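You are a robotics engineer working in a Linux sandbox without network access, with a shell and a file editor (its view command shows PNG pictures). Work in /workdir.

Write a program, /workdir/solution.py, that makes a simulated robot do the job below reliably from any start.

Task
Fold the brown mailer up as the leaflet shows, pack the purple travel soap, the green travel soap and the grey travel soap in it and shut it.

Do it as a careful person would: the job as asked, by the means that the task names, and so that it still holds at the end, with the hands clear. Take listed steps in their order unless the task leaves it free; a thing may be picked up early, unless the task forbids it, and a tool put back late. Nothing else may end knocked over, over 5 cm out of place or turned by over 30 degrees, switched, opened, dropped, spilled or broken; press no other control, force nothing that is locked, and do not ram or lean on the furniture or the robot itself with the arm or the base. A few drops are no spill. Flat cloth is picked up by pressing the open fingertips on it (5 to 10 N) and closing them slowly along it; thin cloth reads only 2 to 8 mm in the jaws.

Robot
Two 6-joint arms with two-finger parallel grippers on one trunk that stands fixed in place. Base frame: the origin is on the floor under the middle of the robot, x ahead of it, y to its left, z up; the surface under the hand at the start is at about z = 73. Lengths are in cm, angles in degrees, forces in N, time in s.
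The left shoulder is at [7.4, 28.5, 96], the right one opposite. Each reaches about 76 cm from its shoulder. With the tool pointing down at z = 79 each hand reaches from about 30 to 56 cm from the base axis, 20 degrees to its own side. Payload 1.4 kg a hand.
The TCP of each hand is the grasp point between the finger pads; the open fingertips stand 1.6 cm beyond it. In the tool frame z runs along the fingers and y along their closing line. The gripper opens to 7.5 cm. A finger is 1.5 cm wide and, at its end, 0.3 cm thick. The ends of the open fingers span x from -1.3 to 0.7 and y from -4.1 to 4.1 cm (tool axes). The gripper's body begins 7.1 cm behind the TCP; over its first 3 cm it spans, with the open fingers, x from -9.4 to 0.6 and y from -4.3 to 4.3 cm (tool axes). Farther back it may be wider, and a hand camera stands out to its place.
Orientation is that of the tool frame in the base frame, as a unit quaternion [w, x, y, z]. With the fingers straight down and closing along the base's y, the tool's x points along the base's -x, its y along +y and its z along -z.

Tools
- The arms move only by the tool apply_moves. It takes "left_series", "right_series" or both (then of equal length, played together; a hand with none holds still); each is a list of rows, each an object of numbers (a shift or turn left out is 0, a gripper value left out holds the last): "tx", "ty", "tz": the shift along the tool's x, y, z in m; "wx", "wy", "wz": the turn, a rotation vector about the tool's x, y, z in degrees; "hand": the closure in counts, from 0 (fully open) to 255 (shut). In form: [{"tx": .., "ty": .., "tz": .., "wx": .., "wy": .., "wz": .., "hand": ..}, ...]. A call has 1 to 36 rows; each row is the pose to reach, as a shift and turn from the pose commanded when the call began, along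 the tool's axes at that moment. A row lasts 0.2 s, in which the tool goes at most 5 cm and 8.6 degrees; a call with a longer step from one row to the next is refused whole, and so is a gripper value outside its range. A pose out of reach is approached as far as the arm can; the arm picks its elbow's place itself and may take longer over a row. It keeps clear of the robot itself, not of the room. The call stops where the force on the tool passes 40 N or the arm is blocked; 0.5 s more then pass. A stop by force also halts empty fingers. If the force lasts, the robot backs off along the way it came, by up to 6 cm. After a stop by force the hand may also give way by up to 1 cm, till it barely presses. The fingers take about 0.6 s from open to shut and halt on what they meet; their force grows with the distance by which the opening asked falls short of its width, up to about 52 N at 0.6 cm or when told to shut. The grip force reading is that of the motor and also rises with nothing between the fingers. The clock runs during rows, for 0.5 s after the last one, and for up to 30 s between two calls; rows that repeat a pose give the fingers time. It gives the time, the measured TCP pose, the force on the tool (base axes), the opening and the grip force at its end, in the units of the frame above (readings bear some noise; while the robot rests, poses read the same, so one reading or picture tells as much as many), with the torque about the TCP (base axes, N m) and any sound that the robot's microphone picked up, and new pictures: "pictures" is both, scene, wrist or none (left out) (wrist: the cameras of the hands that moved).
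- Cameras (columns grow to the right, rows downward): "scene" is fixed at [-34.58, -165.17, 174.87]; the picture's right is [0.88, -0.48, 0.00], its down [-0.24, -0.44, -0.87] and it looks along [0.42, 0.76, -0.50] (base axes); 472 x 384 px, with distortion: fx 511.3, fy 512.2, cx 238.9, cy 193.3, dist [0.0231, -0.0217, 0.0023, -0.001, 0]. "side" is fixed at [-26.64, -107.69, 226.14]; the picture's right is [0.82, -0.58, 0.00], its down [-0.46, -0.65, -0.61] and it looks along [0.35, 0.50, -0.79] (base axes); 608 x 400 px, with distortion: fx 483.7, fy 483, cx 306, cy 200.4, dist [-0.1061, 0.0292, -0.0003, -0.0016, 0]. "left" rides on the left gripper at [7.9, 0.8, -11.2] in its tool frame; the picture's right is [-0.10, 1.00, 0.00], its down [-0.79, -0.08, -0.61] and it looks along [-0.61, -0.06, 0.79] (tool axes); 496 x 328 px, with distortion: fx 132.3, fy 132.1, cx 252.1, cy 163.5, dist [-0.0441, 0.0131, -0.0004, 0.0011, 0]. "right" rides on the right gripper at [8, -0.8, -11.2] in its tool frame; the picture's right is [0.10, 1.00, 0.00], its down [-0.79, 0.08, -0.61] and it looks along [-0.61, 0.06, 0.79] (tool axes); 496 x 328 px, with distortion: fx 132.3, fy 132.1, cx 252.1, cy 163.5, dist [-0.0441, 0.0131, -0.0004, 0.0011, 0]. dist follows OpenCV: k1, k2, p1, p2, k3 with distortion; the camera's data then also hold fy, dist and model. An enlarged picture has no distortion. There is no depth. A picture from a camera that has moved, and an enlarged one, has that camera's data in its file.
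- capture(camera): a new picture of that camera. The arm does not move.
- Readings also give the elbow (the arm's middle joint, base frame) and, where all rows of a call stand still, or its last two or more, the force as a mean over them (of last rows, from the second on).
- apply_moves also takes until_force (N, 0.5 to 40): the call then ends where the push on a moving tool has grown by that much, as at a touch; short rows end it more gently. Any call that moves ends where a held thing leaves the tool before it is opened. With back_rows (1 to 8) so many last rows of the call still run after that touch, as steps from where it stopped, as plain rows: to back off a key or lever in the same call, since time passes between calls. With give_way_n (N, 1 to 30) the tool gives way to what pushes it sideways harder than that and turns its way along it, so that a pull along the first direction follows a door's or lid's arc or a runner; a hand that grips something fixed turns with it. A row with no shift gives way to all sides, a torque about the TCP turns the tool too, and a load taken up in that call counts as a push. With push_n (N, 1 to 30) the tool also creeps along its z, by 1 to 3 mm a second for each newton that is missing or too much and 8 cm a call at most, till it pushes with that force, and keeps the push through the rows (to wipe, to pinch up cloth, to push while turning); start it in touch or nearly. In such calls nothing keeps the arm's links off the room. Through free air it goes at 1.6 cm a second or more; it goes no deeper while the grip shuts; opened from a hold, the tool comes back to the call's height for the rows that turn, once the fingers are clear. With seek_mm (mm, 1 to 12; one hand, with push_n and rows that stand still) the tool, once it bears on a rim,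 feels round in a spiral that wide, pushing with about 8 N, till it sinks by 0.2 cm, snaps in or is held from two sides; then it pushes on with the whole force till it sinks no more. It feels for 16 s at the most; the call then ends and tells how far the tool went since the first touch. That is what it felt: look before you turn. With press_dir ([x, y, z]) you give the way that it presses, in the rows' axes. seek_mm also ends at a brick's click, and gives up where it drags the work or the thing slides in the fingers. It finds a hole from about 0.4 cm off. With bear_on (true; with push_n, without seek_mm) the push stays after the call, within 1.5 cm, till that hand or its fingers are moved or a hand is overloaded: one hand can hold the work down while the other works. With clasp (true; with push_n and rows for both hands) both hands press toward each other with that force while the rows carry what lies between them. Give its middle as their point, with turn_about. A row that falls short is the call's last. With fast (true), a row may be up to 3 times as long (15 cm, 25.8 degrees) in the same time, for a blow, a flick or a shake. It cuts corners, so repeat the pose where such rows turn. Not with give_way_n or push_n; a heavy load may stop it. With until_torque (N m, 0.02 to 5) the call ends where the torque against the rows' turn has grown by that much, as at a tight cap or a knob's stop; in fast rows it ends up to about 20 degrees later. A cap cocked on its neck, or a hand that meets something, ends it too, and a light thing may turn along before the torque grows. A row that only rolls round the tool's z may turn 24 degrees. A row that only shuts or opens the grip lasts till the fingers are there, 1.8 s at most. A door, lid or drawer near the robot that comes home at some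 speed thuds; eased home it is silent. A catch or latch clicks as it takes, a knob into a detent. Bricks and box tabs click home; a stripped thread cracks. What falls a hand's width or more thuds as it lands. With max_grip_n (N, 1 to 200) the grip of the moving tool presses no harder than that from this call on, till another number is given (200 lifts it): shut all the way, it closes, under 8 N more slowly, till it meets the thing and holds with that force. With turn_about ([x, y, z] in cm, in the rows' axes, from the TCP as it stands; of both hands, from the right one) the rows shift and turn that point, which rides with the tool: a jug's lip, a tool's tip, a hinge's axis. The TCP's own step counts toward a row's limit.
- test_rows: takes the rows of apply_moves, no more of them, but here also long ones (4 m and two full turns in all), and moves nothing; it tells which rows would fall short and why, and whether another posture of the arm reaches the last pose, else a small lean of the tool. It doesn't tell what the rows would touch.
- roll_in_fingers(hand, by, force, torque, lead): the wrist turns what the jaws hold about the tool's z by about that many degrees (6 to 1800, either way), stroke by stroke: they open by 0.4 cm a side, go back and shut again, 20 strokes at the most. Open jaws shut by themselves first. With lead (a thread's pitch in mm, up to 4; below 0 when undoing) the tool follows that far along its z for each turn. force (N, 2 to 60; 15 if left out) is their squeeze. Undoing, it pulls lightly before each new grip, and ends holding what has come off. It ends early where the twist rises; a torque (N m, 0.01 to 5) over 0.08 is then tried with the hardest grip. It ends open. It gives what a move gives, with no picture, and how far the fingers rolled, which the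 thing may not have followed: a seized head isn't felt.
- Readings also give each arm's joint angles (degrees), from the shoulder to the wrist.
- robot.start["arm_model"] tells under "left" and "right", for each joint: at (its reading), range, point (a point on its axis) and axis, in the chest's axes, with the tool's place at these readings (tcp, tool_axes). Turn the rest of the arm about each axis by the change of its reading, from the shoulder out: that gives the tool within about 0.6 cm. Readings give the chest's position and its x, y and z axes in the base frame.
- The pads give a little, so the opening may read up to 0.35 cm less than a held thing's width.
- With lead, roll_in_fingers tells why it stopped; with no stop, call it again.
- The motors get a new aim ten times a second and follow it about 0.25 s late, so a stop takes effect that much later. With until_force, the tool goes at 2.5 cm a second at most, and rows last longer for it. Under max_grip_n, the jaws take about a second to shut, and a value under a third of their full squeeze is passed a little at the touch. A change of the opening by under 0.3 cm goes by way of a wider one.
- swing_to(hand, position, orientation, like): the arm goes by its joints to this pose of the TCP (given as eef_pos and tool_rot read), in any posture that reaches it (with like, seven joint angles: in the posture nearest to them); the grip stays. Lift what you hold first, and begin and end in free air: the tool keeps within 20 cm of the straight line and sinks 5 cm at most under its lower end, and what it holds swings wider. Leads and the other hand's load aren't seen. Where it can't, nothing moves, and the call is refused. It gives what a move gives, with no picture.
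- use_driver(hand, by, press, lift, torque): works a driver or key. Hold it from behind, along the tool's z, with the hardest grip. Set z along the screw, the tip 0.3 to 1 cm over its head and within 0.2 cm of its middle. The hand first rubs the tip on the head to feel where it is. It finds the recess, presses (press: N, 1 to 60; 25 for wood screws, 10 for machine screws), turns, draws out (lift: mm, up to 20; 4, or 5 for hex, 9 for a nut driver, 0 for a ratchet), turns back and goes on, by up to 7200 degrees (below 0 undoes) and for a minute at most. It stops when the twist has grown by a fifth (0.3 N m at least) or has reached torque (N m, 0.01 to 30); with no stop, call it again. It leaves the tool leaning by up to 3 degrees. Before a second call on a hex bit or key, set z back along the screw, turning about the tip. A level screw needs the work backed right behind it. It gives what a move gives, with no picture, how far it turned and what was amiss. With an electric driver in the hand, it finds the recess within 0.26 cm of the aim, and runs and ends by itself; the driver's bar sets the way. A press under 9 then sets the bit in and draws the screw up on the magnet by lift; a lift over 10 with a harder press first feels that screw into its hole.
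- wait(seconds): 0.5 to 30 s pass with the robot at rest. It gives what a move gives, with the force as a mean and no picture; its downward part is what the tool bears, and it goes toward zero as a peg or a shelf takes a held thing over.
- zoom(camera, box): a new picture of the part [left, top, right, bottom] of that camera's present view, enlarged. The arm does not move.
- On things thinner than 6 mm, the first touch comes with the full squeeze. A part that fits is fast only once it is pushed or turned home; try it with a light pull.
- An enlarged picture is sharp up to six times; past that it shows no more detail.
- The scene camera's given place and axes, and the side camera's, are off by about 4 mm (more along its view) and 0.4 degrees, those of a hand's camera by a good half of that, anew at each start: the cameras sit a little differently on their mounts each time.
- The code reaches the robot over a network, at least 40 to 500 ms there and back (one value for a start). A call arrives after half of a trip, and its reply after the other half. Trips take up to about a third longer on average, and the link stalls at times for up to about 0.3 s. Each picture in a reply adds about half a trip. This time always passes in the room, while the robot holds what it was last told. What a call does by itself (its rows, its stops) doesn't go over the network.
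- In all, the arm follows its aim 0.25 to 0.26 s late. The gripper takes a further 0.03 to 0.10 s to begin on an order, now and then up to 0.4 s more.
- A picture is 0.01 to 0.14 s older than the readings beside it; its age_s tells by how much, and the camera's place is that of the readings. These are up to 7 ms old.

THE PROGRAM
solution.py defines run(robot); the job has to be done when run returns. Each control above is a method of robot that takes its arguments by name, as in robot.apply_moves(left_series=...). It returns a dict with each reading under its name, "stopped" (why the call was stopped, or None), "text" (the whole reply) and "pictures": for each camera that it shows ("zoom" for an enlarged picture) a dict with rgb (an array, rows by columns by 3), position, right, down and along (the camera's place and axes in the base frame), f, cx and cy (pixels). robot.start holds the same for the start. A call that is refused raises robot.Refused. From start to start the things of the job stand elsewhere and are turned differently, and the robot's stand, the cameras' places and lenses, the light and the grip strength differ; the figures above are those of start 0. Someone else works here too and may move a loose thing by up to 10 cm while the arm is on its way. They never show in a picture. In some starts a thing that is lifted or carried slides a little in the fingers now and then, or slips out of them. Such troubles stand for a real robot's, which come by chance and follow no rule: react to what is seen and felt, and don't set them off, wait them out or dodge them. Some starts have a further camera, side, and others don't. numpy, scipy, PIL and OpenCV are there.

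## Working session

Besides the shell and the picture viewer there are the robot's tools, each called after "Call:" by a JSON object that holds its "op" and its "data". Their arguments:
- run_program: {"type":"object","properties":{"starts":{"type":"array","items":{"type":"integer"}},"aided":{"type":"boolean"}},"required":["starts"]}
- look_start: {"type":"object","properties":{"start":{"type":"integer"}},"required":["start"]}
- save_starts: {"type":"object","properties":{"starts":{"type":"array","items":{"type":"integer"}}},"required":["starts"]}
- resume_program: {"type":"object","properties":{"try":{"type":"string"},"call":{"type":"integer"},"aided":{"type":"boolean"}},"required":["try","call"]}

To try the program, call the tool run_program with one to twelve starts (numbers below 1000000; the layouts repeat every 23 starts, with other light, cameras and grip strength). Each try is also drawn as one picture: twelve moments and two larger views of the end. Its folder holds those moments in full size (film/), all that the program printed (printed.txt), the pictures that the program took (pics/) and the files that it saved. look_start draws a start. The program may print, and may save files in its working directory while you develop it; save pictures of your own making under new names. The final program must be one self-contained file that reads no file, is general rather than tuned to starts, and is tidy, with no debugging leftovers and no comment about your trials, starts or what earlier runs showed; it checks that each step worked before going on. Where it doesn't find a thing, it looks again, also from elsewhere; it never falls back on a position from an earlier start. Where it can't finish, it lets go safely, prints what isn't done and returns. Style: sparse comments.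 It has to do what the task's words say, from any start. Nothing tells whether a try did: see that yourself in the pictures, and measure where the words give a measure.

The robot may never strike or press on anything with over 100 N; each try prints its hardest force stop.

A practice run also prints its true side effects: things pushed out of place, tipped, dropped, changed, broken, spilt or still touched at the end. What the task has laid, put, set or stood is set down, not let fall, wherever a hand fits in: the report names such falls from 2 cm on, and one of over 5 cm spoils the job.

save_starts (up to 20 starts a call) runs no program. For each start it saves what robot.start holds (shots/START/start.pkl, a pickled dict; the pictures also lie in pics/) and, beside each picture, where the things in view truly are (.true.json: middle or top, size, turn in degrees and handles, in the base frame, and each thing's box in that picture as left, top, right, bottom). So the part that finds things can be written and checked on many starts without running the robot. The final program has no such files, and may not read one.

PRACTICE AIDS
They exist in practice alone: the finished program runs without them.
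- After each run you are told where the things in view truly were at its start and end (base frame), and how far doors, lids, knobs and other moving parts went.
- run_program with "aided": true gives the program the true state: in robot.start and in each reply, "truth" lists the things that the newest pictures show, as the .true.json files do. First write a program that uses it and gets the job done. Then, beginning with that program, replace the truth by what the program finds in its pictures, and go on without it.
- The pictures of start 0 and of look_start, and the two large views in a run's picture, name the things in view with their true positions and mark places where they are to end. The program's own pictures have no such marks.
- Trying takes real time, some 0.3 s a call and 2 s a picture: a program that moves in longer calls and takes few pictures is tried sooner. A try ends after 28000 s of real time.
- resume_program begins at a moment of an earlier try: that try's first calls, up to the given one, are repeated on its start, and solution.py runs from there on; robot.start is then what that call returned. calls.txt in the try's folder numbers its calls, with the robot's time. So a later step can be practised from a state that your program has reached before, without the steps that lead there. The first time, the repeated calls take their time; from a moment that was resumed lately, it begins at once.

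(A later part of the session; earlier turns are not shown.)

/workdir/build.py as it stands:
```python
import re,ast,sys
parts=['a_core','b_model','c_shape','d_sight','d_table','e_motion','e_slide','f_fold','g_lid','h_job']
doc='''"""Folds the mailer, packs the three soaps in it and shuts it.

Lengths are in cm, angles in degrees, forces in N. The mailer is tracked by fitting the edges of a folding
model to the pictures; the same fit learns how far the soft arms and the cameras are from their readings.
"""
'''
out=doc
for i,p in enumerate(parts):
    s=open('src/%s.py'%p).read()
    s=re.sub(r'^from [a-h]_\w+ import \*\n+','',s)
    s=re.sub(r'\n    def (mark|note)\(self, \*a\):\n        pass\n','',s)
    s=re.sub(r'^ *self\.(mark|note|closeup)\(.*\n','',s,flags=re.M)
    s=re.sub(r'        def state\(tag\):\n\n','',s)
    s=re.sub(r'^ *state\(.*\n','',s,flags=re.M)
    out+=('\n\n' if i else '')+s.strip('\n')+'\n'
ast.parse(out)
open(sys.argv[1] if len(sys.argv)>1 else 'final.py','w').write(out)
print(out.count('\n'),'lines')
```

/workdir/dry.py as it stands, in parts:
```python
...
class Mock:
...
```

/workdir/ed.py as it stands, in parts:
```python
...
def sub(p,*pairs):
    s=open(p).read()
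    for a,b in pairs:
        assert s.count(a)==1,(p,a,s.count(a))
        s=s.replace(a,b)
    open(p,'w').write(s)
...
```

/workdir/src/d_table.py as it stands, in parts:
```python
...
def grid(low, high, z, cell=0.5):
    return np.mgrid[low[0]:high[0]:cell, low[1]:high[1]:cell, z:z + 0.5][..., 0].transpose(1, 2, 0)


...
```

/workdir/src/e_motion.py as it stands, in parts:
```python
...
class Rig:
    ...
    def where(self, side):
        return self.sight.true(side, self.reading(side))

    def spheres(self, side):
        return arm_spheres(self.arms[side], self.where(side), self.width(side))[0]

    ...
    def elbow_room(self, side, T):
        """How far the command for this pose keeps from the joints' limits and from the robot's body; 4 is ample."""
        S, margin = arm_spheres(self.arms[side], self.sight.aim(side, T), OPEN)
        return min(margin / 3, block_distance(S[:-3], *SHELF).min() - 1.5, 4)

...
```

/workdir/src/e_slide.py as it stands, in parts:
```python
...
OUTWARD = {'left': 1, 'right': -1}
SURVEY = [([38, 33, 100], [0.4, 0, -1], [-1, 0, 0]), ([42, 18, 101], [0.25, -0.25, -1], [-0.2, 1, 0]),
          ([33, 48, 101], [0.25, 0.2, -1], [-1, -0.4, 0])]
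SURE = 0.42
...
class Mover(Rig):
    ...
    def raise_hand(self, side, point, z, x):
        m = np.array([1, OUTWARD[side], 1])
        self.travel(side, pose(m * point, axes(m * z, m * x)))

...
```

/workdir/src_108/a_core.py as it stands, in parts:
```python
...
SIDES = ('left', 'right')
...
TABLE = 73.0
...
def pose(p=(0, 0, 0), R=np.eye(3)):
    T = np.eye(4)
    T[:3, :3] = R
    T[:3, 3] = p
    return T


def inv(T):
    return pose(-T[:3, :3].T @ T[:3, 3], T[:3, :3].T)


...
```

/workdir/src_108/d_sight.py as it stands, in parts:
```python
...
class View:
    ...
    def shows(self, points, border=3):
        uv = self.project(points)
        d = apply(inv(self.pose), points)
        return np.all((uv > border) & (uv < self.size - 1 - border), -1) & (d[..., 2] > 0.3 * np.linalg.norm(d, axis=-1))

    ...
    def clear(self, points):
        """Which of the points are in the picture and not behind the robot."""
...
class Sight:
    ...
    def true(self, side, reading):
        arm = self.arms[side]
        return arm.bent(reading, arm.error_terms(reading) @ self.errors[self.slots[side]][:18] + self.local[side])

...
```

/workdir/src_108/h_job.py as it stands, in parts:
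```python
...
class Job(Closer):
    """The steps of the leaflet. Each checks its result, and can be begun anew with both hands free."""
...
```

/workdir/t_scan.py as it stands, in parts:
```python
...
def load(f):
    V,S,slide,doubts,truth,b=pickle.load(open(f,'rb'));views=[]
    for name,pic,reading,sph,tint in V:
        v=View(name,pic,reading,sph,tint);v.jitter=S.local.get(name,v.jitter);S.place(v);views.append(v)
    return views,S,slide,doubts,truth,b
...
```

```bash
cd /workdir && cat dry2.py; cat src/h_job.py
```

```text
"""Kinematic dry run of the whole job on all layouts, from the start pictures."""
import sys,os,pickle,time
os.environ['DRY']='1'
from dry import *
import x_lab
from x_lab import *
from data import *
import tempfile;os.chdir(tempfile.mkdtemp())
Arm.pressing=ghost
LOUD.update(mark=False,note=False,stop=True);Job.check_soaps=lambda j:j.look_over_table(SURVEY[0]);x_lab.snap=lambda *a,**k:None
D=pickle.load(open('/tmp/sets.pkl','rb'))
def survey(j):
    S,V,th=D.get(('v',N),D['s',N]);j.sight.box=S.box
    for side in SIDES: pass
    for st in SURVEY[:2]:
        for side in sorted(SIDES,key=lambda s:-OUTWARD[s]*j.where(s)[1,3]): j.raise_hand(side,*st)
    j.table,j.stands=chart_table(V,footprints(S.frames()))
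    j.soaps={k:find_soap(V,k,j.table)[0] for k in SOAPS}
Job.survey=survey
def wrapm(name,f):
    g=getattr(Job,name)
    def h(j,*a): say('   *',name,f(j,*a));return g(j,*a)
    setattr(Job,name,h)
wrapm('slide_soap',lambda j,k,p:(k,j.soaps[k][:2,3].round().tolist(),p[:2].round().tolist()))
wrapm('drag_blank',lambda j,e:(e[:2,3].round().tolist(),round(heading(e)),round(j.flat_room(e),1)))
_g=Counted.__getattr__
def ga(s,k):
    f=_g(s,k)
    def h(**kw):
        r=f(**kw)
        if r['text']: say('@'+'/'.join([x.name+':%d'%x.lineno*(i==0) for i,x in enumerate([x for x in traceback.extract_stack()[::-1] if x.filename.endswith(('f_fold.py','g_lid.py','e_slide.py'))][:int(os.environ.get('DEPTH',3))])]))
        return r
    return h
Counted.__getattr__=ga
wrapm('start_front',lambda j:say('AT',j.sight.box[:2,3].round()) or '')
def pry(j,*a): say('PRY',a);Folder.pry(j,*a);return True
def seat(j,k): j.clicks=2;return Folder.seat_side(j,k)
Job.pry=pry;Job.seat_side=seat
_w=Job.width;Job.width=lambda j,s:4.85 if j.grip_limit[s]==20 and j.opening[s]==0 and j.sight.angles['outerR']>80 and len(j.packed)<3 else _w(j,s)
def squash(L):
    out={};last=[]
    for l in L:
        if l.startswith('!'): last=re.findall(r'(NEAR|BODY .|MARGIN .) (-?[\d.]+)',l)
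        elif l.startswith('@'):
            for k,v in last: key=l+' '+k;out[key]=min(out.get(key,99),float(v))
        else: out[l]=''
    return '; '.join('%s %s'%kv for kv in out.items() if kv[1]=='' or kv[1]<float(os.environ.get('LIM',2.6)))
for N in map(int,sys.argv[2:]):
    open('log.txt','w');t=time.time();m=Mock(N)
    try: play(m,until=sys.argv[1])
    finally:
        L=[l.strip().replace('apply_moves ','').replace("'",'') for l in open('log.txt') if 'next' not in l and ('*' not in l or os.environ.get('V'))];print(N,'t',round(m.t),'cpu',round(time.time()-t),squash(L))
from g_lid import *

WALLS = {'back': 5, 'lid': 5, 'front': 5}
OUTERS = {**WALLS, 'outerR': 5, 'outerL': 5}


class Job(Closer):
    """The steps of the leaflet. Each checks its result, and can be begun anew with both hands free."""

    def measure(self, *folds):
        self.look(1.5, {**WALLS, **dict.fromkeys(folds, 10)})

    def insist(self, step, name, least, also=(), wish=0):
        """Repeats a fold till the pictures show that it stands at that angle at least; for the wish, only once."""
        for attempt in range(4):
            if self.sight.angles[name] > max(least, wish * (attempt < 2)):
                return
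            if attempt == 3:
                raise Trouble('the fold "%s" springs back too far' % name)
            step(attempt)
            self.measure(name, *also)

    def put_aside(self, kind, keep_off):
        """One move of a soap toward a place off these outlines; without any, toward an easy grasp."""
        side = self.soap_side(kind)
        for place, slides in self.soap_places(kind, keep_off):
            if not keep_off and self.soap_grasp(side, pose(place, self.soaps[kind][:3, :3]), 4) is None:
                continue
            if slides:
                self.slide_soap(kind, place)
                return True
            if self.soap_grasp(side, self.soaps[kind]) is not None:
                break
        return False

    def clear_table(self, goal):
        lanes = [hull([[x, y] for x in (31, goal[0, 3] + 9) for y in (-40, 40)]), disc(goal[:3, 3], 27), disc(np.array([41, 0]), 28)]
        for _ in range(12):
            keep_off = self.sweep(goal) + lanes
            in_way = [kind for kind, soap in self.soaps.items()
                      if distance(keep_off, np.vstack([soap_outline(soap), soap[:2, 3]])).min() < 0.8]
            if not in_way:
                return
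            if not any(self.put_aside(kind, keep_off) for kind in sorted(in_way, key=lambda k: -abs(self.soaps[k][1, 3]))):
                break
        raise Trouble('the soaps could not be put out of the way')

    def drag_into_place(self):
        goal = self.work_place()
        for strokes in range(12):
            self.clear_table(goal)
            if max(np.divide(gap(self.sight.box, goal), [2, 5])) < max(1, strokes / 4) and self.flat_room(self.sight.box) > 1:
                return
            self.drag_blank(self.next_stroke(self.sight.box, goal))
        raise Trouble('the blank could not be laid out')

    def lay_out(self):
        self.drag_into_place()
        self.check_soaps()
        self.clear_table(self.work_place())

    def start_front(self):
        if self.sight.angles['front'] < 12 and max(np.divide(gap(self.sight.box, self.work_place()), [3.5, 8])) > 1:
            self.drag_into_place()
        self.insist(lambda attempt: self.lift_front((10, 8, 11)[attempt]), 'front', 25)

    def raise_back(self):
        def fold(_):
            self.start_front()
            self.under_lid()
            self.sight.angles['front'] -= 5
            azimuth = 75 - heading(self.sight.box)
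            attitudes = {angle: (azimuth, dip, 90) for angle, dip in ((45, 17), (95, 20), (120, 35), (148, 50))}
            self.bend('right', self.wall_stage(1, 1, 1, attitudes), np.linspace(44, 148, 10), 12)
            self.unhold()
            self.lead(1, [[3, 18, 9]], (azimuth, 25, 90))
            self.sight.angles.update(back=79, lid=-12)
            self.park('left')
        self.insist(fold, 'back', 64)

    def raise_front(self):
        def finish(attempt):
            self.bend_front(3.7, (150, 62, -32), 146 + 3 * attempt, 12)
            self.park('left')
        self.insist(lambda _: self.bend_front(0, (180, 60, 0), 105, 1), 'front', 45)
        self.insist(finish, 'front', 78, ['ear_fL', 'ear_fR'])

    def take(self, k, dip=65, force=6, x=41, *spot):
        """Grips the front wall, unless this hand has it already, and brings the box in front of the robot."""
        if not self.gripped:
            self.grip_front(k, dip, *spot)
            self.shift_box(on_table(x, -k, -90), force)
            self.look(1.5, WALLS)

    def fold_ears(self, k):
        def fold(wall):
            self.take(-k)
            self.fold_ear(k, wall)
        for wall, name in ((-1, 'ear_f'), (1, 'ear_b')):
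            self.insist(lambda _: fold(wall), name + LETTER[k], 58)

    def ears_left(self):
        self.fold_ears(-1)
        self.hand_over()

    def ears_right(self):
        self.fold_ears(1)

    def hand_over(self):
        if self.gripped:
            side = self.gripped[0]
            self.let_go()
            self.park(side)
            self.look(1.0, WALLS)

    def fold_outer(self, k, dip):
        def fold(_):
            self.take(-k, dip)
            self.under_side(k)
            self.raise_side(k)
            self.leave_side(k)
        self.insist(fold, 'outer' + LETTER[k], 25)

    def outer_right(self):
        self.fold_outer(1, 65)
        self.hand_over()

    def outer_left(self):
        self.fold_outer(-1, 78)
        if self.gripped:
            self.let_go()
        self.look(1.0, OUTERS)

    def lock_left(self):
        """The ears prop the double wall up unless their walls stand upright. So the right hand sets the back wall upright,
        the left hand pinches it fast in the double wall, and the right hand goes on to hold the front wall."""
        for attempt in range(3):
            self.pinch_back_ear(1)
            if attempt:
                brace = self.brace
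                self.bear_on_side(-1, 0, 1.8)
                self.brace = brace
            self.right_back_wall()
            if not attempt:
                self.look(1.0, OUTERS)
                self.roll_side(-1)
            for _ in range(3):
                self.look(1.0, WALLS)
                if self.sight.angles['back'] > 87:
                    break
                self.right_back_wall()
            self.clamp_side(-1)
            self.jaws('right', 3)
            self.move('right', [pose(8 * UP) @ self.command['right']])
            self.look(1.0, {**WALLS, 'outerR': 5})
            if self.sight.angles['back'] < 86 and not attempt:
                continue
            self.grip_front(1, 72, 6)
            if not self.seat_side(-1) and attempt == 2:
                self.free_side(-1)
                raise Trouble('the left wall did not lock')
            self.let_go()
            self.look(1.0, {**WALLS, 'outerR': 5})
            if -1 in self.locked:
                return

    def lock_right(self):
        self.roll_side(1)
        for _ in range(2):
            self.clamp_side(1)
            if self.seat_side(1):
                break
        self.sight.angles['front'] = 89
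        self.free_side(1)

    def lock_sides(self):
        if not self.locked:
            self.lock_left()
            self.lock_right()
            self.free_side(-1)
        elif 1 not in self.locked:
            self.grip_front(-1, 72, 6.5)
            self.shift_box(self.sight.box, 6)
            self.lock_right()
        self.park('right')
        self.hand_over()
        self.measure('outerR', 'outerL')
        if len(self.locked) < 2 or min(self.sight.angles['outerR'], self.sight.angles['outerL']) < 80:
            raise Trouble('a side wall did not lock')

    def pack_soaps(self):
        for _ in range(16):
            if not self.soaps:
                self.park_both()
                self.look(1.0, WALLS)
                return
            kind = min(self.soaps, key=lambda k: (self.soap_side(k), self.soaps[k][0, 3]))
            side = self.soap_side(kind)
            if abs(self.where(other(side))[1, 3]) < 25:
                self.park(other(side))
            if self.soap_grasp(side, self.soaps[kind]) is None:
                self.put_aside(kind, [])
            else:
                self.pack(kind)
        raise Trouble('the soaps could not be packed')

    def fold_wings(self):
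        def fold(k, attempt):
            self.take(-k, 65, 5, 40 + k)
            self.fold_wing(k, 171, (0.5 * (k > 0), 1, 5)[attempt])
            self.park(SIDE_OF[k])
            self.let_go()
            self.park(SIDE_OF[-k])
        for k in (1, -1):
            self.insist(lambda attempt: fold(k, attempt), 'wing' + LETTER[k], 78, wish=84.5)

    def fold_tuck(self):
        def fold(attempt):
            self.take(-1, 45, 6, 41, 5.2, 5)
            self.crease_tuck(1, 98 + 6 * attempt)
            self.let_go()
            self.park('left')
        self.insist(fold, 'tuck', 35, wish=46)

    def shut(self):
        def lead_down(_):
            if self.sight.angles['lid'] > 20:
                raise Trouble('the lid is half shut')
            if self.squeeze_tuck(1):
                self.lower_lid(1)
            self.park('right')
            self.wait(5)
        self.insist(lead_down, 'lid', 76, ['tuck'])

    def free_hands(self):
        holders = [SIDE_OF[k] for k in self.locked] + list(self.gripped or ())[:1]
        self.gripped = None
        for side in sorted(SIDES, key=holders.count):
            try:
                self.withdraw(side)
            except Trouble:
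                pass
        self.park_both()

    def recover(self, folds):
        self.free_hands()
        if self.table is not None:
            self.measure(*folds)

    STEPS = {
        'survey': (), 'lay_out': (), 'start_front': ('front',), 'raise_back': ('front', 'back'),
        'raise_front': ('front', 'ear_fL', 'ear_fR'), 'ears_left': ('front', 'ear_fL', 'ear_bL'), 'ears_right': ('ear_fR', 'ear_bR'),
        'outer_right': ('outerR',), 'outer_left': ('outerL',), 'lock_sides': ('back', 'outerR', 'outerL'),
        'pack_soaps': (), 'fold_wings': ('wingR', 'wingL'), 'fold_tuck': ('tuck',), 'shut': ('lid', 'tuck'),
    }

    def perform(self, name):
        for attempt in range(4):
            try:
                if attempt:
                    self.recover(self.STEPS[name])
                return getattr(self, name)()
            except Exception as trouble:
                self.report(name, trouble)
                if attempt == 3:
                    raise

    def report(self, name, trouble):
        print('%s: %s' % (name.replace('_', ' '), trouble))

    def give_up(self):
        try:
            self.free_hands()
        except Exception as trouble:
            self.report('letting go', trouble)


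def run(robot):
    job = Job(robot)
    todo = list(job.STEPS)
    try:
        while todo:
            job.perform(todo[0])
            del todo[0]
    except Exception:
        job.give_up()
        print('Not done:', ', '.join(todo).replace('_', ' '))
    else:
        print('The mailer is folded, packed and shut.')
```

```bash
cd /workdir && cat > t_cover.py <<'E'
import sys,os,pickle
os.environ['DRY']='1'
from dry import *
from x_lab import *
import tempfile;os.chdir(tempfile.mkdtemp())
def cover(j,station):
    pts=grid((14,-72),(80,72.1),TABLE+1,2.0);ok=np.zeros(pts.shape[:2],bool);info=[]
    for side in sorted(SIDES,key=lambda s:-OUTWARD[s]*j.where(s)[1,3]): j.raise_hand(side,*station)
    for s in SIDES:
        v=copy(j.lenses[s]);v.pose=j.where(s)@inv(v.reading)@v.given;v.spheres=np.vstack([j.spheres(k) for k in SIDES])
        flat=pts.reshape(-1,3);ray=v.pose[:3,3]-flat;span=np.linalg.norm(ray,axis=1)
        ok|=(v.clear(flat)&v.shows(flat,14)&(ray[:,2]/span>0.5)).reshape(ok.shape)
        info.append(round(j.elbow_room(s,j.where(s)),1))
    return ok,info
m=Mock(int(sys.argv[1]));j=Job(m)
C=eval(sys.argv[2])
maps=[]
for st in C:
    ok,info=cover(j,st);maps.append(ok);print(st,info)
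for i in range(maps[0].shape[0]-1,-1,-2):
    print('%2d '%(14+2*i)+''.join(next((str(k) for k,mp in enumerate(maps) if mp[i,c]),'.') for c in range(maps[0].shape[1]-1,-1,-1)))
E
python3 t_cover.py 11 "SURVEY" 2>&1 | tail -22; python3 t_cover.py 11 "SURVEY[:2]+[([33,40,101],[-0.05,0.05,-1],[-1,-0.4,0]),([44,50,101],[0.3,0.25,-1],[-1,-0.6,0])]" 2>&1 | tail -22; python3 - <<'E'
import json,glob,numpy as np
P=[]
for s in range(23):
    th={}
    for f in glob.glob(f'/workdir/shots/{s}/pics/*.true.json'):
        for t in json.load(open(f))['things']:
            if 'soap' in t['name']: th[tuple(np.round(t['centre'][:2]))]=1
    P+=list(th)
P=np.array(P);print(len(P),P.min(0),P.max(0),np.sort(P[:,0])[:8],np.sort(P[:,0])[-8:],np.sort(abs(P[:,1]))[-8:])
E
```

```text
([38, 33, 100], [0.4, 0, -1], [-1, 0, 0]) [4, 4]
([42, 18, 101], [0.25, -0.25, -1], [-0.2, 1, 0]) [4, 4]
([33, 48, 101], [0.25, 0.2, -1], [-1, -0.4, 0]) [4, 4]
78 .22222000002..000000000000000111111111111111100000000000000..22000022222.
74 222000000000..000000000000001110000000000011100000000000000..200000000222
70 0000000000000..00000000000001100000000000001100000000000000..000000000000
66 0000000000000000000000000000000000000000000000000000000000000000000000000
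62 0000000000000000000000000000000000000000000000000000000000000000000000000
58 0000000000000000000000000000000000000000000000000000000000000000000000000
54 0000000000000000000000000000000000000000000000000000000000000000000000000
50 0000000000000000000000000000000000000000000000000000000000000000000000000
46 0000000000000000000000000000000000000000000000000000000000000000000000000
42 0000000000000000000000000000000000000000000000000000000000000000000000000
38 0000000000000000000000000000000000000000000000000000000000000000000000000
34 2222222222200000000000000000000000000000000000000000000000000022222222222
30 2222222222222222222222..1111111110000001111111111...222222222222222222222
26 222222222222222.........1111111111111111111111111.........222222222222222
22 22222222................1111111111111111111111111................22222222
18 2.....................11111111111111111111111111111......................
14 ......................1111111111111111111111111111.......................
([38, 33, 100], [0.4, 0, -1], [-1, 0, 0]) [4, 4]
([42, 18, 101], [0.25, -0.25, -1], [-0.2, 1, 0]) [4, 4]
([33, 40, 101], [-0.05, 0.05, -1], [-1, -0.4, 0]) [np.float64(0.8), np.float64(0.8)]
([44, 50, 101], [0.3, 0.25, -1], [-1, -0.6, 0]) [4, 4]
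78 2222220000022200000000000000011111111111111110000000000000022220000222222
74 2220000000002200000000000000111000000000001110000000000000022200000000222
70 0000000000000220000000000000110000000000000110000000000000022000000000000
66 0000000000000000000000000000000000000000000000000000000000000000000000000
62 0000000000000000000000000000000000000000000000000000000000000000000000000
58 0000000000000000000000000000000000000000000000000000000000000000000000000
54 0000000000000000000000000000000000000000000000000000000000000000000000000
50 0000000000000000000000000000000000000000000000000000000000000000000000000
46 0000000000000000000000000000000000000000000000000000000000000000000000000
42 0000000000000000000000000000000000000000000000000000000000000000000000000
38 0000000000000000000000000000000000000000000000000000000000000000000000000
34 2222222222200000000000000000000000000000000000000000000000000022222222222
30 2222222222222222222222221111111110000001111111111222222222222222222222222
26 2222222222222222222222221111111111111111111111111222222222222222222222222
22 2222222222222222222222221111111111111111111111111222222222222222222222222
18 222222222222222222222.11111111111111111111111111111.222222222222222222222
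14 222222222222222.......1111111111111111111111111111.........22222222222222
69 [ 26. -59.] [70. 55.] [26. 27. 29. 31. 31. 31. 31. 32.] [60. 61. 62. 62. 63. 63. 69. 70.] [48. 49. 51. 52. 53. 55. 59. 59.]
```

```bash
cd /workdir && for c in "([36,30,100],[0.15,-0.1,-1],[-0.35,-1,0])" "([36,38,97],[0,0.05,-1],[-1,-0.5,0])" "([33,30,99],[0.2,0,-1],[-0.6,-1,0])"; do python3 t_cover.py 11 "[$c]+SURVEY[:2]" 2>&1 | tail -20 | sed -n '1p;4p;7p;10p;13,20p'; done
```

```text
([36, 30, 100], [0.15, -0.1, -1], [-0.35, -1, 0]) [4, 4]
78 ......11111...000000000000000000000000000000000000000000000....1111......
66 0000000000111111100000000000000000000000000000000000000011111110000000000
54 0000000000000000000000000000000000011100000000000000000000000000000000000
42 1110000000000000000000000000000011111111100000000000000000000000000000000
38 1111111111110000000000000000000111111111110000000000000000000011111111111
34 ...........111100000000000000011111111111110000000000000011111...........
30 .........00000000000000000000222211111122222000000000000000000...........
26 .....00000000000000000000000222222222222222220000000000000000000000......
22 000000000000000000000000000222222222222222222200000000000000000000000000.
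18 0000000000000000000000000022222222222222222222200000000000000000000000000
14 0000000000000000000000000222222222222222222222220000000000000000000000000
([36, 38, 97], [0, 0.05, -1], [-1, -0.5, 0]) [4, 4]
78 ...0000000000000111111111000000000022000000000001111111111000000000000...
66 1110000000000000011111000000000000000000000000000011111100000000000000111
54 1111111000000000000100000000000000000000000000000000111000000000001111111
42 0000000000000000000000000000000000000000000000000000000000000011000000000
38 0000000000000000000000000000000000000000000000000000000000000000000000000
34 0000000000000000000000000000000000111110000000000000000000000000000000000
30 0000000000000000000000000000002221111112222000000000000000000000000000000
26 0000000000000000000000000222222222222222222222220000000000000000000000000
22 00000000000000000000....2222222222222222222222222....00000000000000000000
18 000000000000000.......22222222222222222222222222222.......000000000000000
14 000000000.............2222222222222222222222222222..............000000000
([33, 30, 99], [0.2, 0, -1], [-0.6, -1, 0]) [4, 4]
78 ......11111...110000000000000000000000000000000000000000111....1111......
66 1100000000000111110000000000000000000000000000000000000111110000000000011
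54 0000000000000000000000000000000000000000000000000000000000000000000000000
42 1111111110000000000000000000000001111111000000000000000000000000011111111
38 1111111111111000000000000000000111111111110000000000000000001111111111111
34 ........0000000000000000000000111111111111100000000000000000000..........
30 00000000000000000000000000002222211111122222200000000000000000000000000..
26 0000000000000000000000000002222222222222222222000000000000000000000000000
22 0000000000000000000000000222222222222222222222220000000000000000000000000
18 0000000000000000000000002222222222222222222222222200000000000000000000000
14 00000000000000000000002222222222222222222222222222.0000000000000000000000
```

```bash
cd /workdir && python3 - <<'E'
from ed import *
sub('src/e_slide.py',("""          ([33, 48, 101], [0.25, 0.2, -1], [-1, -0.4, 0])]""","""          ([36, 38, 98], [0, 0.05, -1], [-1, -0.5, 0]), ([33, 48, 101], [0.25, 0.2, -1], [-1, -0.4, 0])]"""))
E
for n in 0 11; do python3 t_cover.py $n "SURVEY" 2>&1 | tail -21 | sed -n '1,4p;15,21p'; done; python3 build.py solution.py && python3 lint.py solution.py | tail -1
```

```text
([38, 33, 100], [0.4, 0, -1], [-1, 0, 0]) [4, 4]
([42, 18, 101], [0.25, -0.25, -1], [-0.2, 1, 0]) [4, 4]
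([36, 38, 98], [0, 0.05, -1], [-1, -0.5, 0]) [np.float64(3.5), np.float64(3.5)]
([33, 48, 101], [0.25, 0.2, -1], [-1, -0.4, 0]) [4, 4]
38 0000000000000000000000000000000000000000000000000000000000000000000000000
34 2222222222200000000000000000000000000000000000000000000000000022222222222
30 2222222222222222222222221111111100000001111111111222222222222222222222222
26 2222222222222222222222221111111111111111111111111222222222222222222222222
22 22222222222222222222....11111111111111111111111111...22222222222222222222
18 222222222222222.......11111111111111111111111111111.......222222222222222
14 2222222222............1111111111111111111111111111.............2222222222
([38, 33, 100], [0.4, 0, -1], [-1, 0, 0]) [4, 4]
([42, 18, 101], [0.25, -0.25, -1], [-0.2, 1, 0]) [4, 4]
([36, 38, 98], [0, 0.05, -1], [-1, -0.5, 0]) [np.float64(3.5), np.float64(3.5)]
([33, 48, 101], [0.25, 0.2, -1], [-1, -0.4, 0]) [4, 4]
38 0000000000000000000000000000000000000000000000000000000000000000000000000
34 2222222222200000000000000000000000000000000000000000000000000022222222222
30 2222222222222222222222221111111110000001111111111222222222222222222222222
26 2222222222222222222222221111111111111111111111111222222222222222222222222
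22 22222222222222222222....1111111111111111111111111....22222222222222222222
18 222222222222222.......11111111111111111111111111111.......222222222222222
14 2222222222............1111111111111111111111111111.............2222222222
2000 lines
longest 137
```

Call:
{"op": "run_program", "data": {"starts": [103,111,112,113,114,115,116,117,118,119,120,121]}}

```text
start 103: the program ran to its end; ended at 948 s after 503 calls; force stops 1, the hardest at 40 N; side effects: none; picture: runs/109_start103/film.png
truly, at the start (base frame, cm): brown mailer middle [36.6, -4.9, 73.1], turned -99.0 degrees; travel soap middle [27.0, 36.7, 73.9], turned -132.0 degrees; brown mailer inside top [37.0, -5.0, 73.3], turned -99.0 degrees; travel soap middle [49.3, 22.5, 73.9], turned -133.0 degrees; travel soap middle [40.0, -33.5, 73.9], turned -127.0 degrees; brown mailer right outer wall middle [34.5, -18.8, 73.1], turned to -0.0 degrees (shut 90.0, open 0.0); brown mailer left inner wall middle [40.0, 16.7, 73.1], turned to 0.0 degrees (shut 90.0, open 0.0); brown mailer left wall top middle [39.4, 12.8, 73.1], turned to 0.0 degrees (shut 90.0, open 0.0); brown mailer right wall top middle [33.9, -22.7, 73.1], turned to 0.0 degrees (shut 90.0, open 0.0); brown mailer right back ear middle [43.5, -18.6, 73.1], turned to 0.0 degrees (shut 90.0, open 0.0); brown mailer left outer wall middle [38.8, 8.9, 73.1], turned to -0.0 degrees (shut 90.0, open 0.0); brown mailer left front ear middle [29.7, 8.7, 73.1], turned to -0.0 degrees (shut 90.0, open 0.0); brown mailer right front ear middle [25.9, -15.8, 73.1], turned to -0.0 degrees (shut 90.0, open 0.0); brown mailer right inner wall middle [33.3, -26.6, 73.1], turned to 0.0 degrees (shut 90.0, open 0.0); brown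 mailer back wall middle [45.6, -6.3, 73.1], turned to -0.0 degrees (shut 90.0, open 0.0); brown mailer left back ear middle [47.3, 5.9, 73.1], turned to 0.0 degrees (shut 90.0, open 0.0)
truly, at the end (base frame, cm): brown mailer middle [39.5, 1.4, 73.1], turned -94.0 degrees; travel soap middle [39.2, 1.2, 74.2], turned 84.0 degrees; brown mailer inside top [39.9, 1.4, 73.3], turned -94.0 degrees; travel soap middle [39.3, 0.7, 76.0], turned 83.0 degrees; travel soap middle [40.2, 1.4, 77.8], turned -96.0 degrees; brown mailer left wall top middle [40.2, 11.4, 80.5], turned to 88.8 degrees (shut 90.0, open 0.0); brown mailer right wall top middle [38.9, -8.6, 80.5], turned to 89.5 degrees (shut 90.0, open 0.0); brown mailer left front ear middle [37.2, 11.6, 76.7], turned to 89.5 degrees (shut 90.0, open 0.0); brown mailer left outer wall middle [40.2, 11.8, 76.8], turned to 89.6 degrees (shut 90.0, open 0.0); brown mailer left inner wall middle [40.2, 11.1, 76.9], turned to 90.6 degrees (shut 90.0, open 0.0); brown mailer left lid wing middle [40.4, 10.6, 77.5], turned to 89.2 degrees (shut 90.0, open 0.0); brown mailer right outer wall middle [38.8, -8.9, 76.8], turned to 89.6 degrees (shut 90.0, open 0.0); brown mailer right front ear middle [35.8, -8.3, 76.7], turned to 89.5 degrees (shut 90.0, open 0.0); brown mailer left back ear middle [43.1, 11.2, 76.6], turned to 89.5 degrees (shut 90.0, open 0.0); brown mailer right inner wall middle [38.9, -8.2, 76.9], turned to 89.9 degrees (shut 90.0, open 0.0); brown mailer right lid wing middle [39.1, -7.7, 77.5], turned to 91.8 degrees (shut 90.0, open 0.0)
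truly, parts that move: brown mailer right outer wall turns from 90 (shut) to 0 (open) degrees: -0 at the start, -0 to 90.3 on the way, 89.6 at the end; brown mailer left inner wall turns from 90 (shut) to 0 (open) degrees: 0 at the start, 0 to 112 on the way, 90.6 at the end; brown mailer left wall top turns from 90 (shut) to 0 (open) degrees: 0 at the start, 0 to 90.1 on the way, 88.8 at the end; brown mailer right wall top turns from 90 (shut) to 0 (open) degrees: 0 at the start, 0 to 91.3 on the way, 89.5 at the end; brown mailer right back ear turns from 90 (shut) to 0 (open) degrees: 0 at the start, -14.2 to 147.5 on the way, 89.5 at the end; brown mailer left outer wall turns from 90 (shut) to 0 (open) degrees: -0 at the start, -0 to 90.3 on the way, 89.6 at the end; brown mailer left front ear turns from 90 (shut) to 0 (open) degrees: -0 at the start, -13.2 to 164.1 on the way, 89.5 at the end; brown mailer right front ear turns from 90 (shut) to 0 (open) degrees: -0 at the start, -13.2 to 158.7 on the way, 89.5 at the end
The mailer is folded, packed and shut.

start 111: the program ran to its end; ended at 1007 s after 523 calls; force stops 0; side effects: none; picture: runs/109_start111/film.png
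truly, at the start (base frame, cm): brown mailer middle [51.5, -10.0, 73.1], turned 60.0 degrees; travel soap middle [43.5, 33.2, 73.9], turned 54.0 degrees; brown mailer inside top [51.2, -9.8, 73.3], turned 60.0 degrees; travel soap middle [70.5, 32.4, 73.9], turned 46.0 degrees; travel soap middle [44.1, -59.2, 73.9], turned -77.0 degrees; brown mailer left back ear middle [37.6, -16.4, 73.1], turned to 0.0 degrees (shut 90.0, open 0.0); brown mailer left lid wing middle [30.1, -11.5, 73.1], turned to 0.0 degrees (shut 90.0, open 0.0); brown mailer right lid wing middle [41.8, 9.2, 73.1], turned to 0.0 degrees (shut 90.0, open 0.0); brown mailer left outer wall middle [44.6, -22.2, 73.1], turned to -0.0 degrees (shut 90.0, open 0.0); brown mailer left wall top middle [42.6, -25.6, 73.1], turned to 0.0 degrees (shut 90.0, open 0.0); brown mailer left inner wall middle [40.7, -29.0, 73.1], turned to 0.0 degrees (shut 90.0, open 0.0); brown mailer back wall middle [43.6, -5.5, 73.1], turned to -0.0 degrees (shut 90.0, open 0.0); brown mailer tuck flap middle [28.5, 3.1, 73.1], turned to -0.0 degrees (shut 90.0, open 0.0); brown mailer lid middle [35.9, -1.1, 73.1], turned to -0.0 degrees (shut 90.0, open 0.0); brown mailer right back ear middle [49.9, 5.2, 73.1], turned to 0.0 degrees (shut 90.0, open 0.0); brown mailer left front ear middle [53.1, -25.2, 73.1], turned to -0.0 degrees (shut 90.0, open 0.0)
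truly, at the end (base frame, cm): brown mailer middle [40.5, 0.1, 73.1], turned -92.0 degrees; travel soap middle [40.9, -0.2, 74.2], turned -89.0 degrees; brown mailer inside top [40.9, 0.0, 73.3], turned -92.0 degrees; travel soap middle [40.8, -0.4, 76.0], turned -92.0 degrees; travel soap middle [40.5, 0.3, 77.8], turned 89.0 degrees; brown mailer left wall top middle [40.9, 10.1, 80.4], turned to 90.8 degrees (shut 90.0, open 0.0); brown mailer left front ear middle [37.9, 10.2, 76.7], turned to 89.5 degrees (shut 90.0, open 0.0); brown mailer right wall top middle [40.2, -10.0, 80.4], turned to 91.2 degrees (shut 90.0, open 0.0); brown mailer left outer wall middle [40.9, 10.4, 76.8], turned to 89.6 degrees (shut 90.0, open 0.0); brown mailer left lid wing middle [41.1, 9.3, 77.5], turned to 89.2 degrees (shut 90.0, open 0.0); brown mailer left inner wall middle [40.9, 9.7, 76.8], turned to 88.6 degrees (shut 90.0, open 0.0); brown mailer right front ear middle [37.1, -9.8, 76.7], turned to 89.5 degrees (shut 90.0, open 0.0); brown mailer left back ear middle [43.8, 9.9, 76.6], turned to 89.5 degrees (shut 90.0, open 0.0); brown mailer right outer wall middle [40.1, -10.3, 76.8], turned to 89.6 degrees (shut 90.0, open 0.0); brown mailer right inner wall middle [40.2, -9.6, 76.8], turned to 88.2 degrees (shut 90.0, open 0.0); brown mailer right lid wing middle [40.4, -9.0, 77.5], turned to 93.0 degrees (shut 90.0, open 0.0)
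truly, parts that move: brown mailer left back ear turns from 90 (shut) to 0 (open) degrees: 0 at the start, -8.2 to 154.5 on the way, 89.5 at the end; brown mailer left lid wing turns from 90 (shut) to 0 (open) degrees: 0 at the start, 0 to 172 on the way, 89.2 at the end; brown mailer right lid wing turns from 90 (shut) to 0 (open) degrees: 0 at the start, 0 to 167.2 on the way, 93 at the end; brown mailer left outer wall turns from 90 (shut) to 0 (open) degrees: -0 at the start, -0.3 to 90.3 on the way, 89.6 at the end; brown mailer left wall top turns from 90 (shut) to 0 (open) degrees: 0 at the start, 0 to 92.4 on the way, 90.8 at the end; brown mailer left inner wall turns from 90 (shut) to 0 (open) degrees: 0 at the start, 0 to 112.8 on the way, 88.6 at the end; brown mailer back wall turns from 90 (shut) to 0 (open) degrees: -0 at the start, -0.4 to 139.1 on the way, 90.9 at the end; brown mailer tuck flap turns from 90 (shut) to 0 (open) degrees: -0 at the start, -5.7 to 127 on the way, 88 at the end
The mailer is folded, packed and shut.

start 112: the program ran to its end; ended at 973 s after 529 calls; force stops 1, the hardest at 40 N; side effects: none; picture: runs/109_start112/film.png
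truly, at the start (base frame, cm): brown mailer middle [37.1, 8.3, 73.1], turned -112.0 degrees; travel soap middle [33.3, 41.9, 73.9], turned -38.0 degrees; brown mailer inside top [37.5, 8.2, 73.3], turned -112.0 degrees; travel soap middle [54.0, 49.4, 73.9], turned 132.0 degrees; travel soap middle [40.3, -29.1, 73.9], turned 109.0 degrees; brown mailer right wall top middle [30.3, -8.3, 73.1], turned to 0.0 degrees (shut 90.0, open 0.0); brown mailer right outer wall middle [31.8, -4.6, 73.1], turned to -0.0 degrees (shut 90.0, open 0.0); brown mailer right inner wall middle [28.8, -11.9, 73.1], turned to 0.0 degrees (shut 90.0, open 0.0); brown mailer right front ear middle [24.2, 0.2, 73.1], turned to -0.0 degrees (shut 90.0, open 0.0); brown mailer right back ear middle [40.7, -6.5, 73.1], turned to 0.0 degrees (shut 90.0, open 0.0); brown mailer left front ear middle [33.6, 23.2, 73.1], turned to -0.0 degrees (shut 90.0, open 0.0); brown mailer front wall middle [28.8, 11.7, 73.1], turned to -0.0 degrees (shut 90.0, open 0.0); brown mailer back wall middle [45.5, 4.9, 73.1], turned to -0.0 degrees (shut 90.0, open 0.0); brown mailer left outer wall middle [42.5, 21.3, 73.1], turned to -0.0 degrees (shut 90.0, open 0.0); brown mailer left wall top middle [44.0, 25.0, 73.1], turned to 0.0 degrees (shut 90.0, open 0.0); brown mailer right lid wing middle [49.2, -9.5, 73.1], turned to 0.0 degrees (shut 90.0, open 0.0)
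truly, at the end (base frame, cm): brown mailer middle [40.2, 0.8, 73.1], turned -92.0 degrees; travel soap middle [40.4, 0.7, 74.2], turned -91.0 degrees; brown mailer inside top [40.5, 0.8, 73.3], turned -92.0 degrees; travel soap middle [40.5, 0.2, 76.0], turned 88.0 degrees; travel soap middle [40.8, 1.4, 77.8], turned -93.0 degrees; brown mailer left wall top middle [40.5, 10.9, 80.5], turned to 80.0 degrees (shut 90.0, open 0.0); brown mailer right wall top middle [39.8, -9.2, 80.5], turned to 88.5 degrees (shut 90.0, open 0.0); brown mailer left front ear middle [37.4, 11.0, 76.7], turned to 89.5 degrees (shut 90.0, open 0.0); brown mailer right front ear middle [36.8, -9.1, 76.7], turned to 89.5 degrees (shut 90.0, open 0.0); brown mailer right outer wall middle [39.8, -9.5, 76.8], turned to 89.6 degrees (shut 90.0, open 0.0); brown mailer left outer wall middle [40.5, 11.2, 76.8], turned to 89.7 degrees (shut 90.0, open 0.0); brown mailer left inner wall middle [40.5, 10.5, 77.0], turned to 99.4 degrees (shut 90.0, open 0.0); brown mailer right inner wall middle [39.8, -8.8, 76.9], turned to 91.0 degrees (shut 90.0, open 0.0); brown mailer left lid wing middle [40.7, 10.1, 77.5], turned to 89.2 degrees (shut 90.0, open 0.0); brown mailer right lid wing middle [40.1, -8.3, 77.5], turned to 90.7 degrees (shut 90.0, open 0.0); brown mailer right back ear middle [42.8, -9.3, 76.6], turned to 89.5 degrees (shut 90.0, open 0.0)
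truly, parts that move: brown mailer right wall top turns from 90 (shut) to 0 (open) degrees: 0 at the start, -0.1 to 90.2 on the way, 88.5 at the end; brown mailer right outer wall turns from 90 (shut) to 0 (open) degrees: -0 at the start, -0 to 90.3 on the way, 89.6 at the end; brown mailer right inner wall turns from 90 (shut) to 0 (open) degrees: 0 at the start, -0.1 to 110.4 on the way, 91 at the end; brown mailer right front ear turns from 90 (shut) to 0 (open) degrees: -0 at the start, -17.2 to 151.2 on the way, 89.5 at the end; brown mailer right back ear turns from 90 (shut) to 0 (open) degrees: 0 at the start, -6.3 to 149.1 on the way, 89.5 at the end; brown mailer left front ear turns from 90 (shut) to 0 (open) degrees: -0 at the start, -17.2 to 149.5 on the way, 89.5 at the end; brown mailer front wall turns from 90 (shut) to 0 (open) degrees: -0 at the start, -0 to 142.8 on the way, 89.2 at the end; brown mailer back wall turns from 90 (shut) to 0 (open) degrees: -0 at the start, -0.5 to 138.2 on the way, 90.7 at the end
The mailer is folded, packed and shut.

start 113: the program ran to its end; ended at 976 s after 573 calls; force stops 0; side effects: none; picture: runs/109_start113/film.png
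truly, at the start (base frame, cm): brown mailer middle [51.0, -18.3, 73.1], turned 60.0 degrees; travel soap middle [30.8, 16.0, 73.9], turned 2.0 degrees; brown mailer inside top [50.7, -18.1, 73.3], turned 60.0 degrees; travel soap middle [43.7, 22.2, 73.9], turned 20.0 degrees; travel soap middle [32.6, -41.5, 73.9], turned 131.0 degrees; brown mailer tuck flap middle [28.0, -5.3, 73.1], turned to -0.0 degrees (shut 90.0, open 0.0); brown mailer right lid wing middle [41.4, 0.8, 73.1], turned to 0.0 degrees (shut 90.0, open 0.0); brown mailer lid middle [35.4, -9.5, 73.1], turned to -0.0 degrees (shut 90.0, open 0.0); brown mailer left lid wing middle [29.6, -19.9, 73.1], turned to 0.0 degrees (shut 90.0, open 0.0); brown mailer left back ear middle [37.2, -24.7, 73.1], turned to 0.0 degrees (shut 90.0, open 0.0); brown mailer right back ear middle [49.4, -3.2, 73.1], turned to 0.0 degrees (shut 90.0, open 0.0); brown mailer back wall middle [43.2, -13.9, 73.1], turned to -0.0 degrees (shut 90.0, open 0.0); brown mailer left wall top middle [42.2, -34.0, 73.1], turned to 0.0 degrees (shut 90.0, open 0.0); brown mailer left outer wall middle [44.1, -30.5, 73.1], turned to -0.0 degrees (shut 90.0, open 0.0); brown mailer left inner wall middle [40.2, -37.4, 73.1], turned to 0.0 degrees (shut 90.0, open 0.0); brown mailer left front ear middle [52.7, -33.5, 73.1], turned to -0.0 degrees (shut 90.0, open 0.0)
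truly, at the end (base frame, cm): brown mailer middle [40.4, 0.8, 73.1], turned -91.0 degrees; travel soap middle [40.7, 0.5, 76.0], turned -92.0 degrees; travel soap middle [40.7, 0.3, 74.2], turned -90.0 degrees; travel soap middle [40.7, 0.7, 77.8], turned -92.0 degrees; brown mailer left wall top middle [40.6, 10.8, 80.4], turned to 90.5 degrees (shut 90.0, open 0.0); brown mailer right wall top middle [40.2, -9.3, 80.4], turned to 90.7 degrees (shut 90.0, open 0.0); brown mailer left outer wall middle [40.6, 11.1, 76.8], turned to 89.6 degrees (shut 90.0, open 0.0); brown mailer left lid wing middle [40.8, 10.0, 77.5], turned to 89.2 degrees (shut 90.0, open 0.0); brown mailer left inner wall middle [40.6, 10.4, 76.9], turned to 88.9 degrees (shut 90.0, open 0.0); brown mailer right front ear middle [37.1, -9.2, 76.7], turned to 89.5 degrees (shut 90.0, open 0.0); brown mailer left back ear middle [43.5, 10.7, 76.6], turned to 89.5 degrees (shut 90.0, open 0.0); brown mailer right outer wall middle [40.1, -9.6, 76.8], turned to 89.6 degrees (shut 90.0, open 0.0); brown mailer right inner wall middle [40.2, -8.9, 76.8], turned to 88.7 degrees (shut 90.0, open 0.0); brown mailer right lid wing middle [40.4, -8.4, 77.5], turned to 90.5 degrees (shut 90.0, open 0.0); brown mailer right back ear middle [43.1, -9.3, 76.6], turned to 89.5 degrees (shut 90.0, open 0.0); brown mailer lid middle [40.4, 0.8, 80.2], turned to 91.6 degrees (shut 90.0, open 0.0)
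truly, parts that move: brown mailer tuck flap turns from 90 (shut) to 0 (open) degrees: -0 at the start, -5.5 to 127.7 on the way, 88 at the end; brown mailer right lid wing turns from 90 (shut) to 0 (open) degrees: 0 at the start, 0 to 170.4 on the way, 90.5 at the end; brown mailer lid turns from 90 (shut) to 0 (open) degrees: -0 at the start, -20.6 to 91.6 on the way, 91.6 at the end; brown mailer left lid wing turns from 90 (shut) to 0 (open) degrees: 0 at the start, 0 to 169.2 on the way, 89.2 at the end; brown mailer left back ear turns from 90 (shut) to 0 (open) degrees: 0 at the start, -9.5 to 149.3 on the way, 89.5 at the end; brown mailer right back ear turns from 90 (shut) to 0 (open) degrees: 0 at the start, -9.5 to 151.3 on the way, 89.5 at the end; brown mailer back wall turns from 90 (shut) to 0 (open) degrees: -0 at the start, -0.5 to 139.7 on the way, 90.9 at the end; brown mailer left wall top turns from 90 (shut) to 0 (open) degrees: 0 at the start, 0 to 92.2 on the way, 90.5 at the end
The mailer is folded, packed and shut.

start 114: the program ran to its end; ended at 892 s after 514 calls; force stops 0; side effects: none; picture: runs/109_start114/film.png
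truly, at the start (base frame, cm): brown mailer middle [34.9, -7.8, 73.1], turned -154.0 degrees; travel soap middle [32.5, 23.6, 73.9], turned -159.0 degrees; brown mailer inside top [35.1, -8.2, 73.3], turned -154.0 degrees; travel soap middle [54.9, 36.5, 73.9], turned 106.0 degrees; travel soap middle [29.1, -41.1, 73.9], turned 120.0 degrees; brown mailer right back ear middle [27.8, -21.3, 73.1], turned to 0.0 degrees (shut 90.0, open 0.0); brown mailer right outer wall middle [22.4, -14.0, 73.1], turned to -0.0 degrees (shut 90.0, open 0.0); brown mailer front wall middle [31.0, 0.3, 73.1], turned to -0.0 degrees (shut 90.0, open 0.0); brown mailer back wall middle [38.9, -15.9, 73.1], turned to -0.0 degrees (shut 90.0, open 0.0); brown mailer left front ear middle [42.1, 5.7, 73.1], turned to -0.0 degrees (shut 90.0, open 0.0); brown mailer right wall top middle [18.8, -15.7, 73.1], turned to -0.0 degrees (shut 90.0, open 0.0); brown mailer right front ear middle [19.9, -5.3, 73.1], turned to -0.0 degrees (shut 90.0, open 0.0); brown mailer right lid wing middle [32.2, -29.1, 73.1], turned to 0.0 degrees (shut 90.0, open 0.0); brown mailer right inner wall middle [15.3, -17.5, 73.1], turned to -0.0 degrees (shut 90.0, open 0.0); brown mailer lid middle [42.9, -23.9, 73.1], turned to -0.0 degrees (shut 90.0, open 0.0); brown mailer left outer wall middle [47.5, -1.6, 73.1], turned to -0.0 degrees (shut 90.0, open 0.0)
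truly, at the end (base frame, cm): brown mailer middle [40.1, 0.5, 73.1], turned -92.0 degrees; travel soap middle [40.6, 0.3, 74.2], turned 88.0 degrees; brown mailer inside top [40.5, 0.5, 73.3], turned -92.0 degrees; travel soap middle [40.7, 0.4, 76.0], turned 88.0 degrees; travel soap middle [40.6, 0.9, 77.8], turned -92.0 degrees; brown mailer left wall top middle [40.5, 10.5, 80.4], turned to 91.5 degrees (shut 90.0, open 0.0); brown mailer left front ear middle [37.4, 10.6, 76.7], turned to 89.5 degrees (shut 90.0, open 0.0); brown mailer right wall top middle [39.8, -9.5, 80.4], turned to 91.5 degrees (shut 90.0, open 0.0); brown mailer left outer wall middle [40.5, 10.8, 76.8], turned to 89.6 degrees (shut 90.0, open 0.0); brown mailer left lid wing middle [40.7, 9.7, 77.5], turned to 89.2 degrees (shut 90.0, open 0.0); brown mailer left inner wall middle [40.4, 10.1, 76.8], turned to 88.0 degrees (shut 90.0, open 0.0); brown mailer right front ear middle [36.7, -9.4, 76.7], turned to 89.5 degrees (shut 90.0, open 0.0); brown mailer left back ear middle [43.4, 10.4, 76.6], turned to 89.5 degrees (shut 90.0, open 0.0); brown mailer right outer wall middle [39.7, -9.9, 76.8], turned to 89.6 degrees (shut 90.0, open 0.0); brown mailer right lid wing middle [40.0, -8.8, 77.5], turned to 89.2 degrees (shut 90.0, open 0.0); brown mailer right inner wall middle [39.8, -9.2, 76.8], turned to 88.0 degrees (shut 90.0, open 0.0)
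truly, parts that move: brown mailer right back ear turns from 90 (shut) to 0 (open) degrees: 0 at the start, -10.4 to 146 on the way, 89.5 at the end; brown mailer right outer wall turns from 90 (shut) to 0 (open) degrees: -0 at the start, -0 to 90.3 on the way, 89.6 at the end; brown mailer front wall turns from 90 (shut) to 0 (open) degrees: -0 at the start, -0.3 to 145 on the way, 89.2 at the end; brown mailer back wall turns from 90 (shut) to 0 (open) degrees: -0 at the start, -0.6 to 140.2 on the way, 90.9 at the end; brown mailer left front ear turns from 90 (shut) to 0 (open) degrees: -0 at the start, -23.1 to 161.2 on the way, 89.5 at the end; brown mailer right wall top turns from 90 (shut) to 0 (open) degrees: -0 at the start, -0.1 to 99.4 on the way, 91.5 at the end; brown mailer right front ear turns from 90 (shut) to 0 (open) degrees: -0 at the start, -23.1 to 152.9 on the way, 89.5 at the end; brown mailer right lid wing turns from 90 (shut) to 0 (open) degrees: 0 at the start, 0 to 169.7 on the way, 89.2 at the end
The mailer is folded, packed and shut.

start 115: the program ran to its end; ended at 887 s after 479 calls; force stops 0; side effects: none; picture: runs/109_start115/film.png
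truly, at the start (base frame, cm): brown mailer middle [37.0, -14.1, 73.1], turned -120.0 degrees; travel soap middle [26.4, 22.5, 73.9], turned 124.0 degrees; brown mailer inside top [37.3, -14.3, 73.3], turned -120.0 degrees; travel soap middle [52.2, 17.6, 73.9], turned -81.0 degrees; travel soap middle [30.6, -50.7, 73.9], turned 1.0 degrees; brown mailer right back ear middle [38.4, -29.2, 73.1], turned to 0.0 degrees (shut 90.0, open 0.0); brown mailer left front ear middle [35.5, 1.1, 73.1], turned to -0.0 degrees (shut 90.0, open 0.0); brown mailer right lid wing middle [46.4, -33.3, 73.1], turned to 0.0 degrees (shut 90.0, open 0.0); brown mailer right wall top middle [27.9, -29.6, 73.1], turned to 0.0 degrees (shut 90.0, open 0.0); brown mailer right outer wall middle [29.9, -26.1, 73.1], turned to -0.0 degrees (shut 90.0, open 0.0); brown mailer right inner wall middle [25.9, -33.0, 73.1], turned to 0.0 degrees (shut 90.0, open 0.0); brown mailer front wall middle [29.2, -9.5, 73.1], turned to -0.0 degrees (shut 90.0, open 0.0); brown mailer back wall middle [44.8, -18.6, 73.1], turned to -0.0 degrees (shut 90.0, open 0.0); brown mailer left outer wall middle [44.0, -2.0, 73.1], turned to -0.0 degrees (shut 90.0, open 0.0); brown mailer lid middle [52.5, -23.1, 73.1], turned to -0.0 degrees (shut 90.0, open 0.0); brown mailer right front ear middle [23.0, -20.3, 73.1], turned to -0.0 degrees (shut 90.0, open 0.0)
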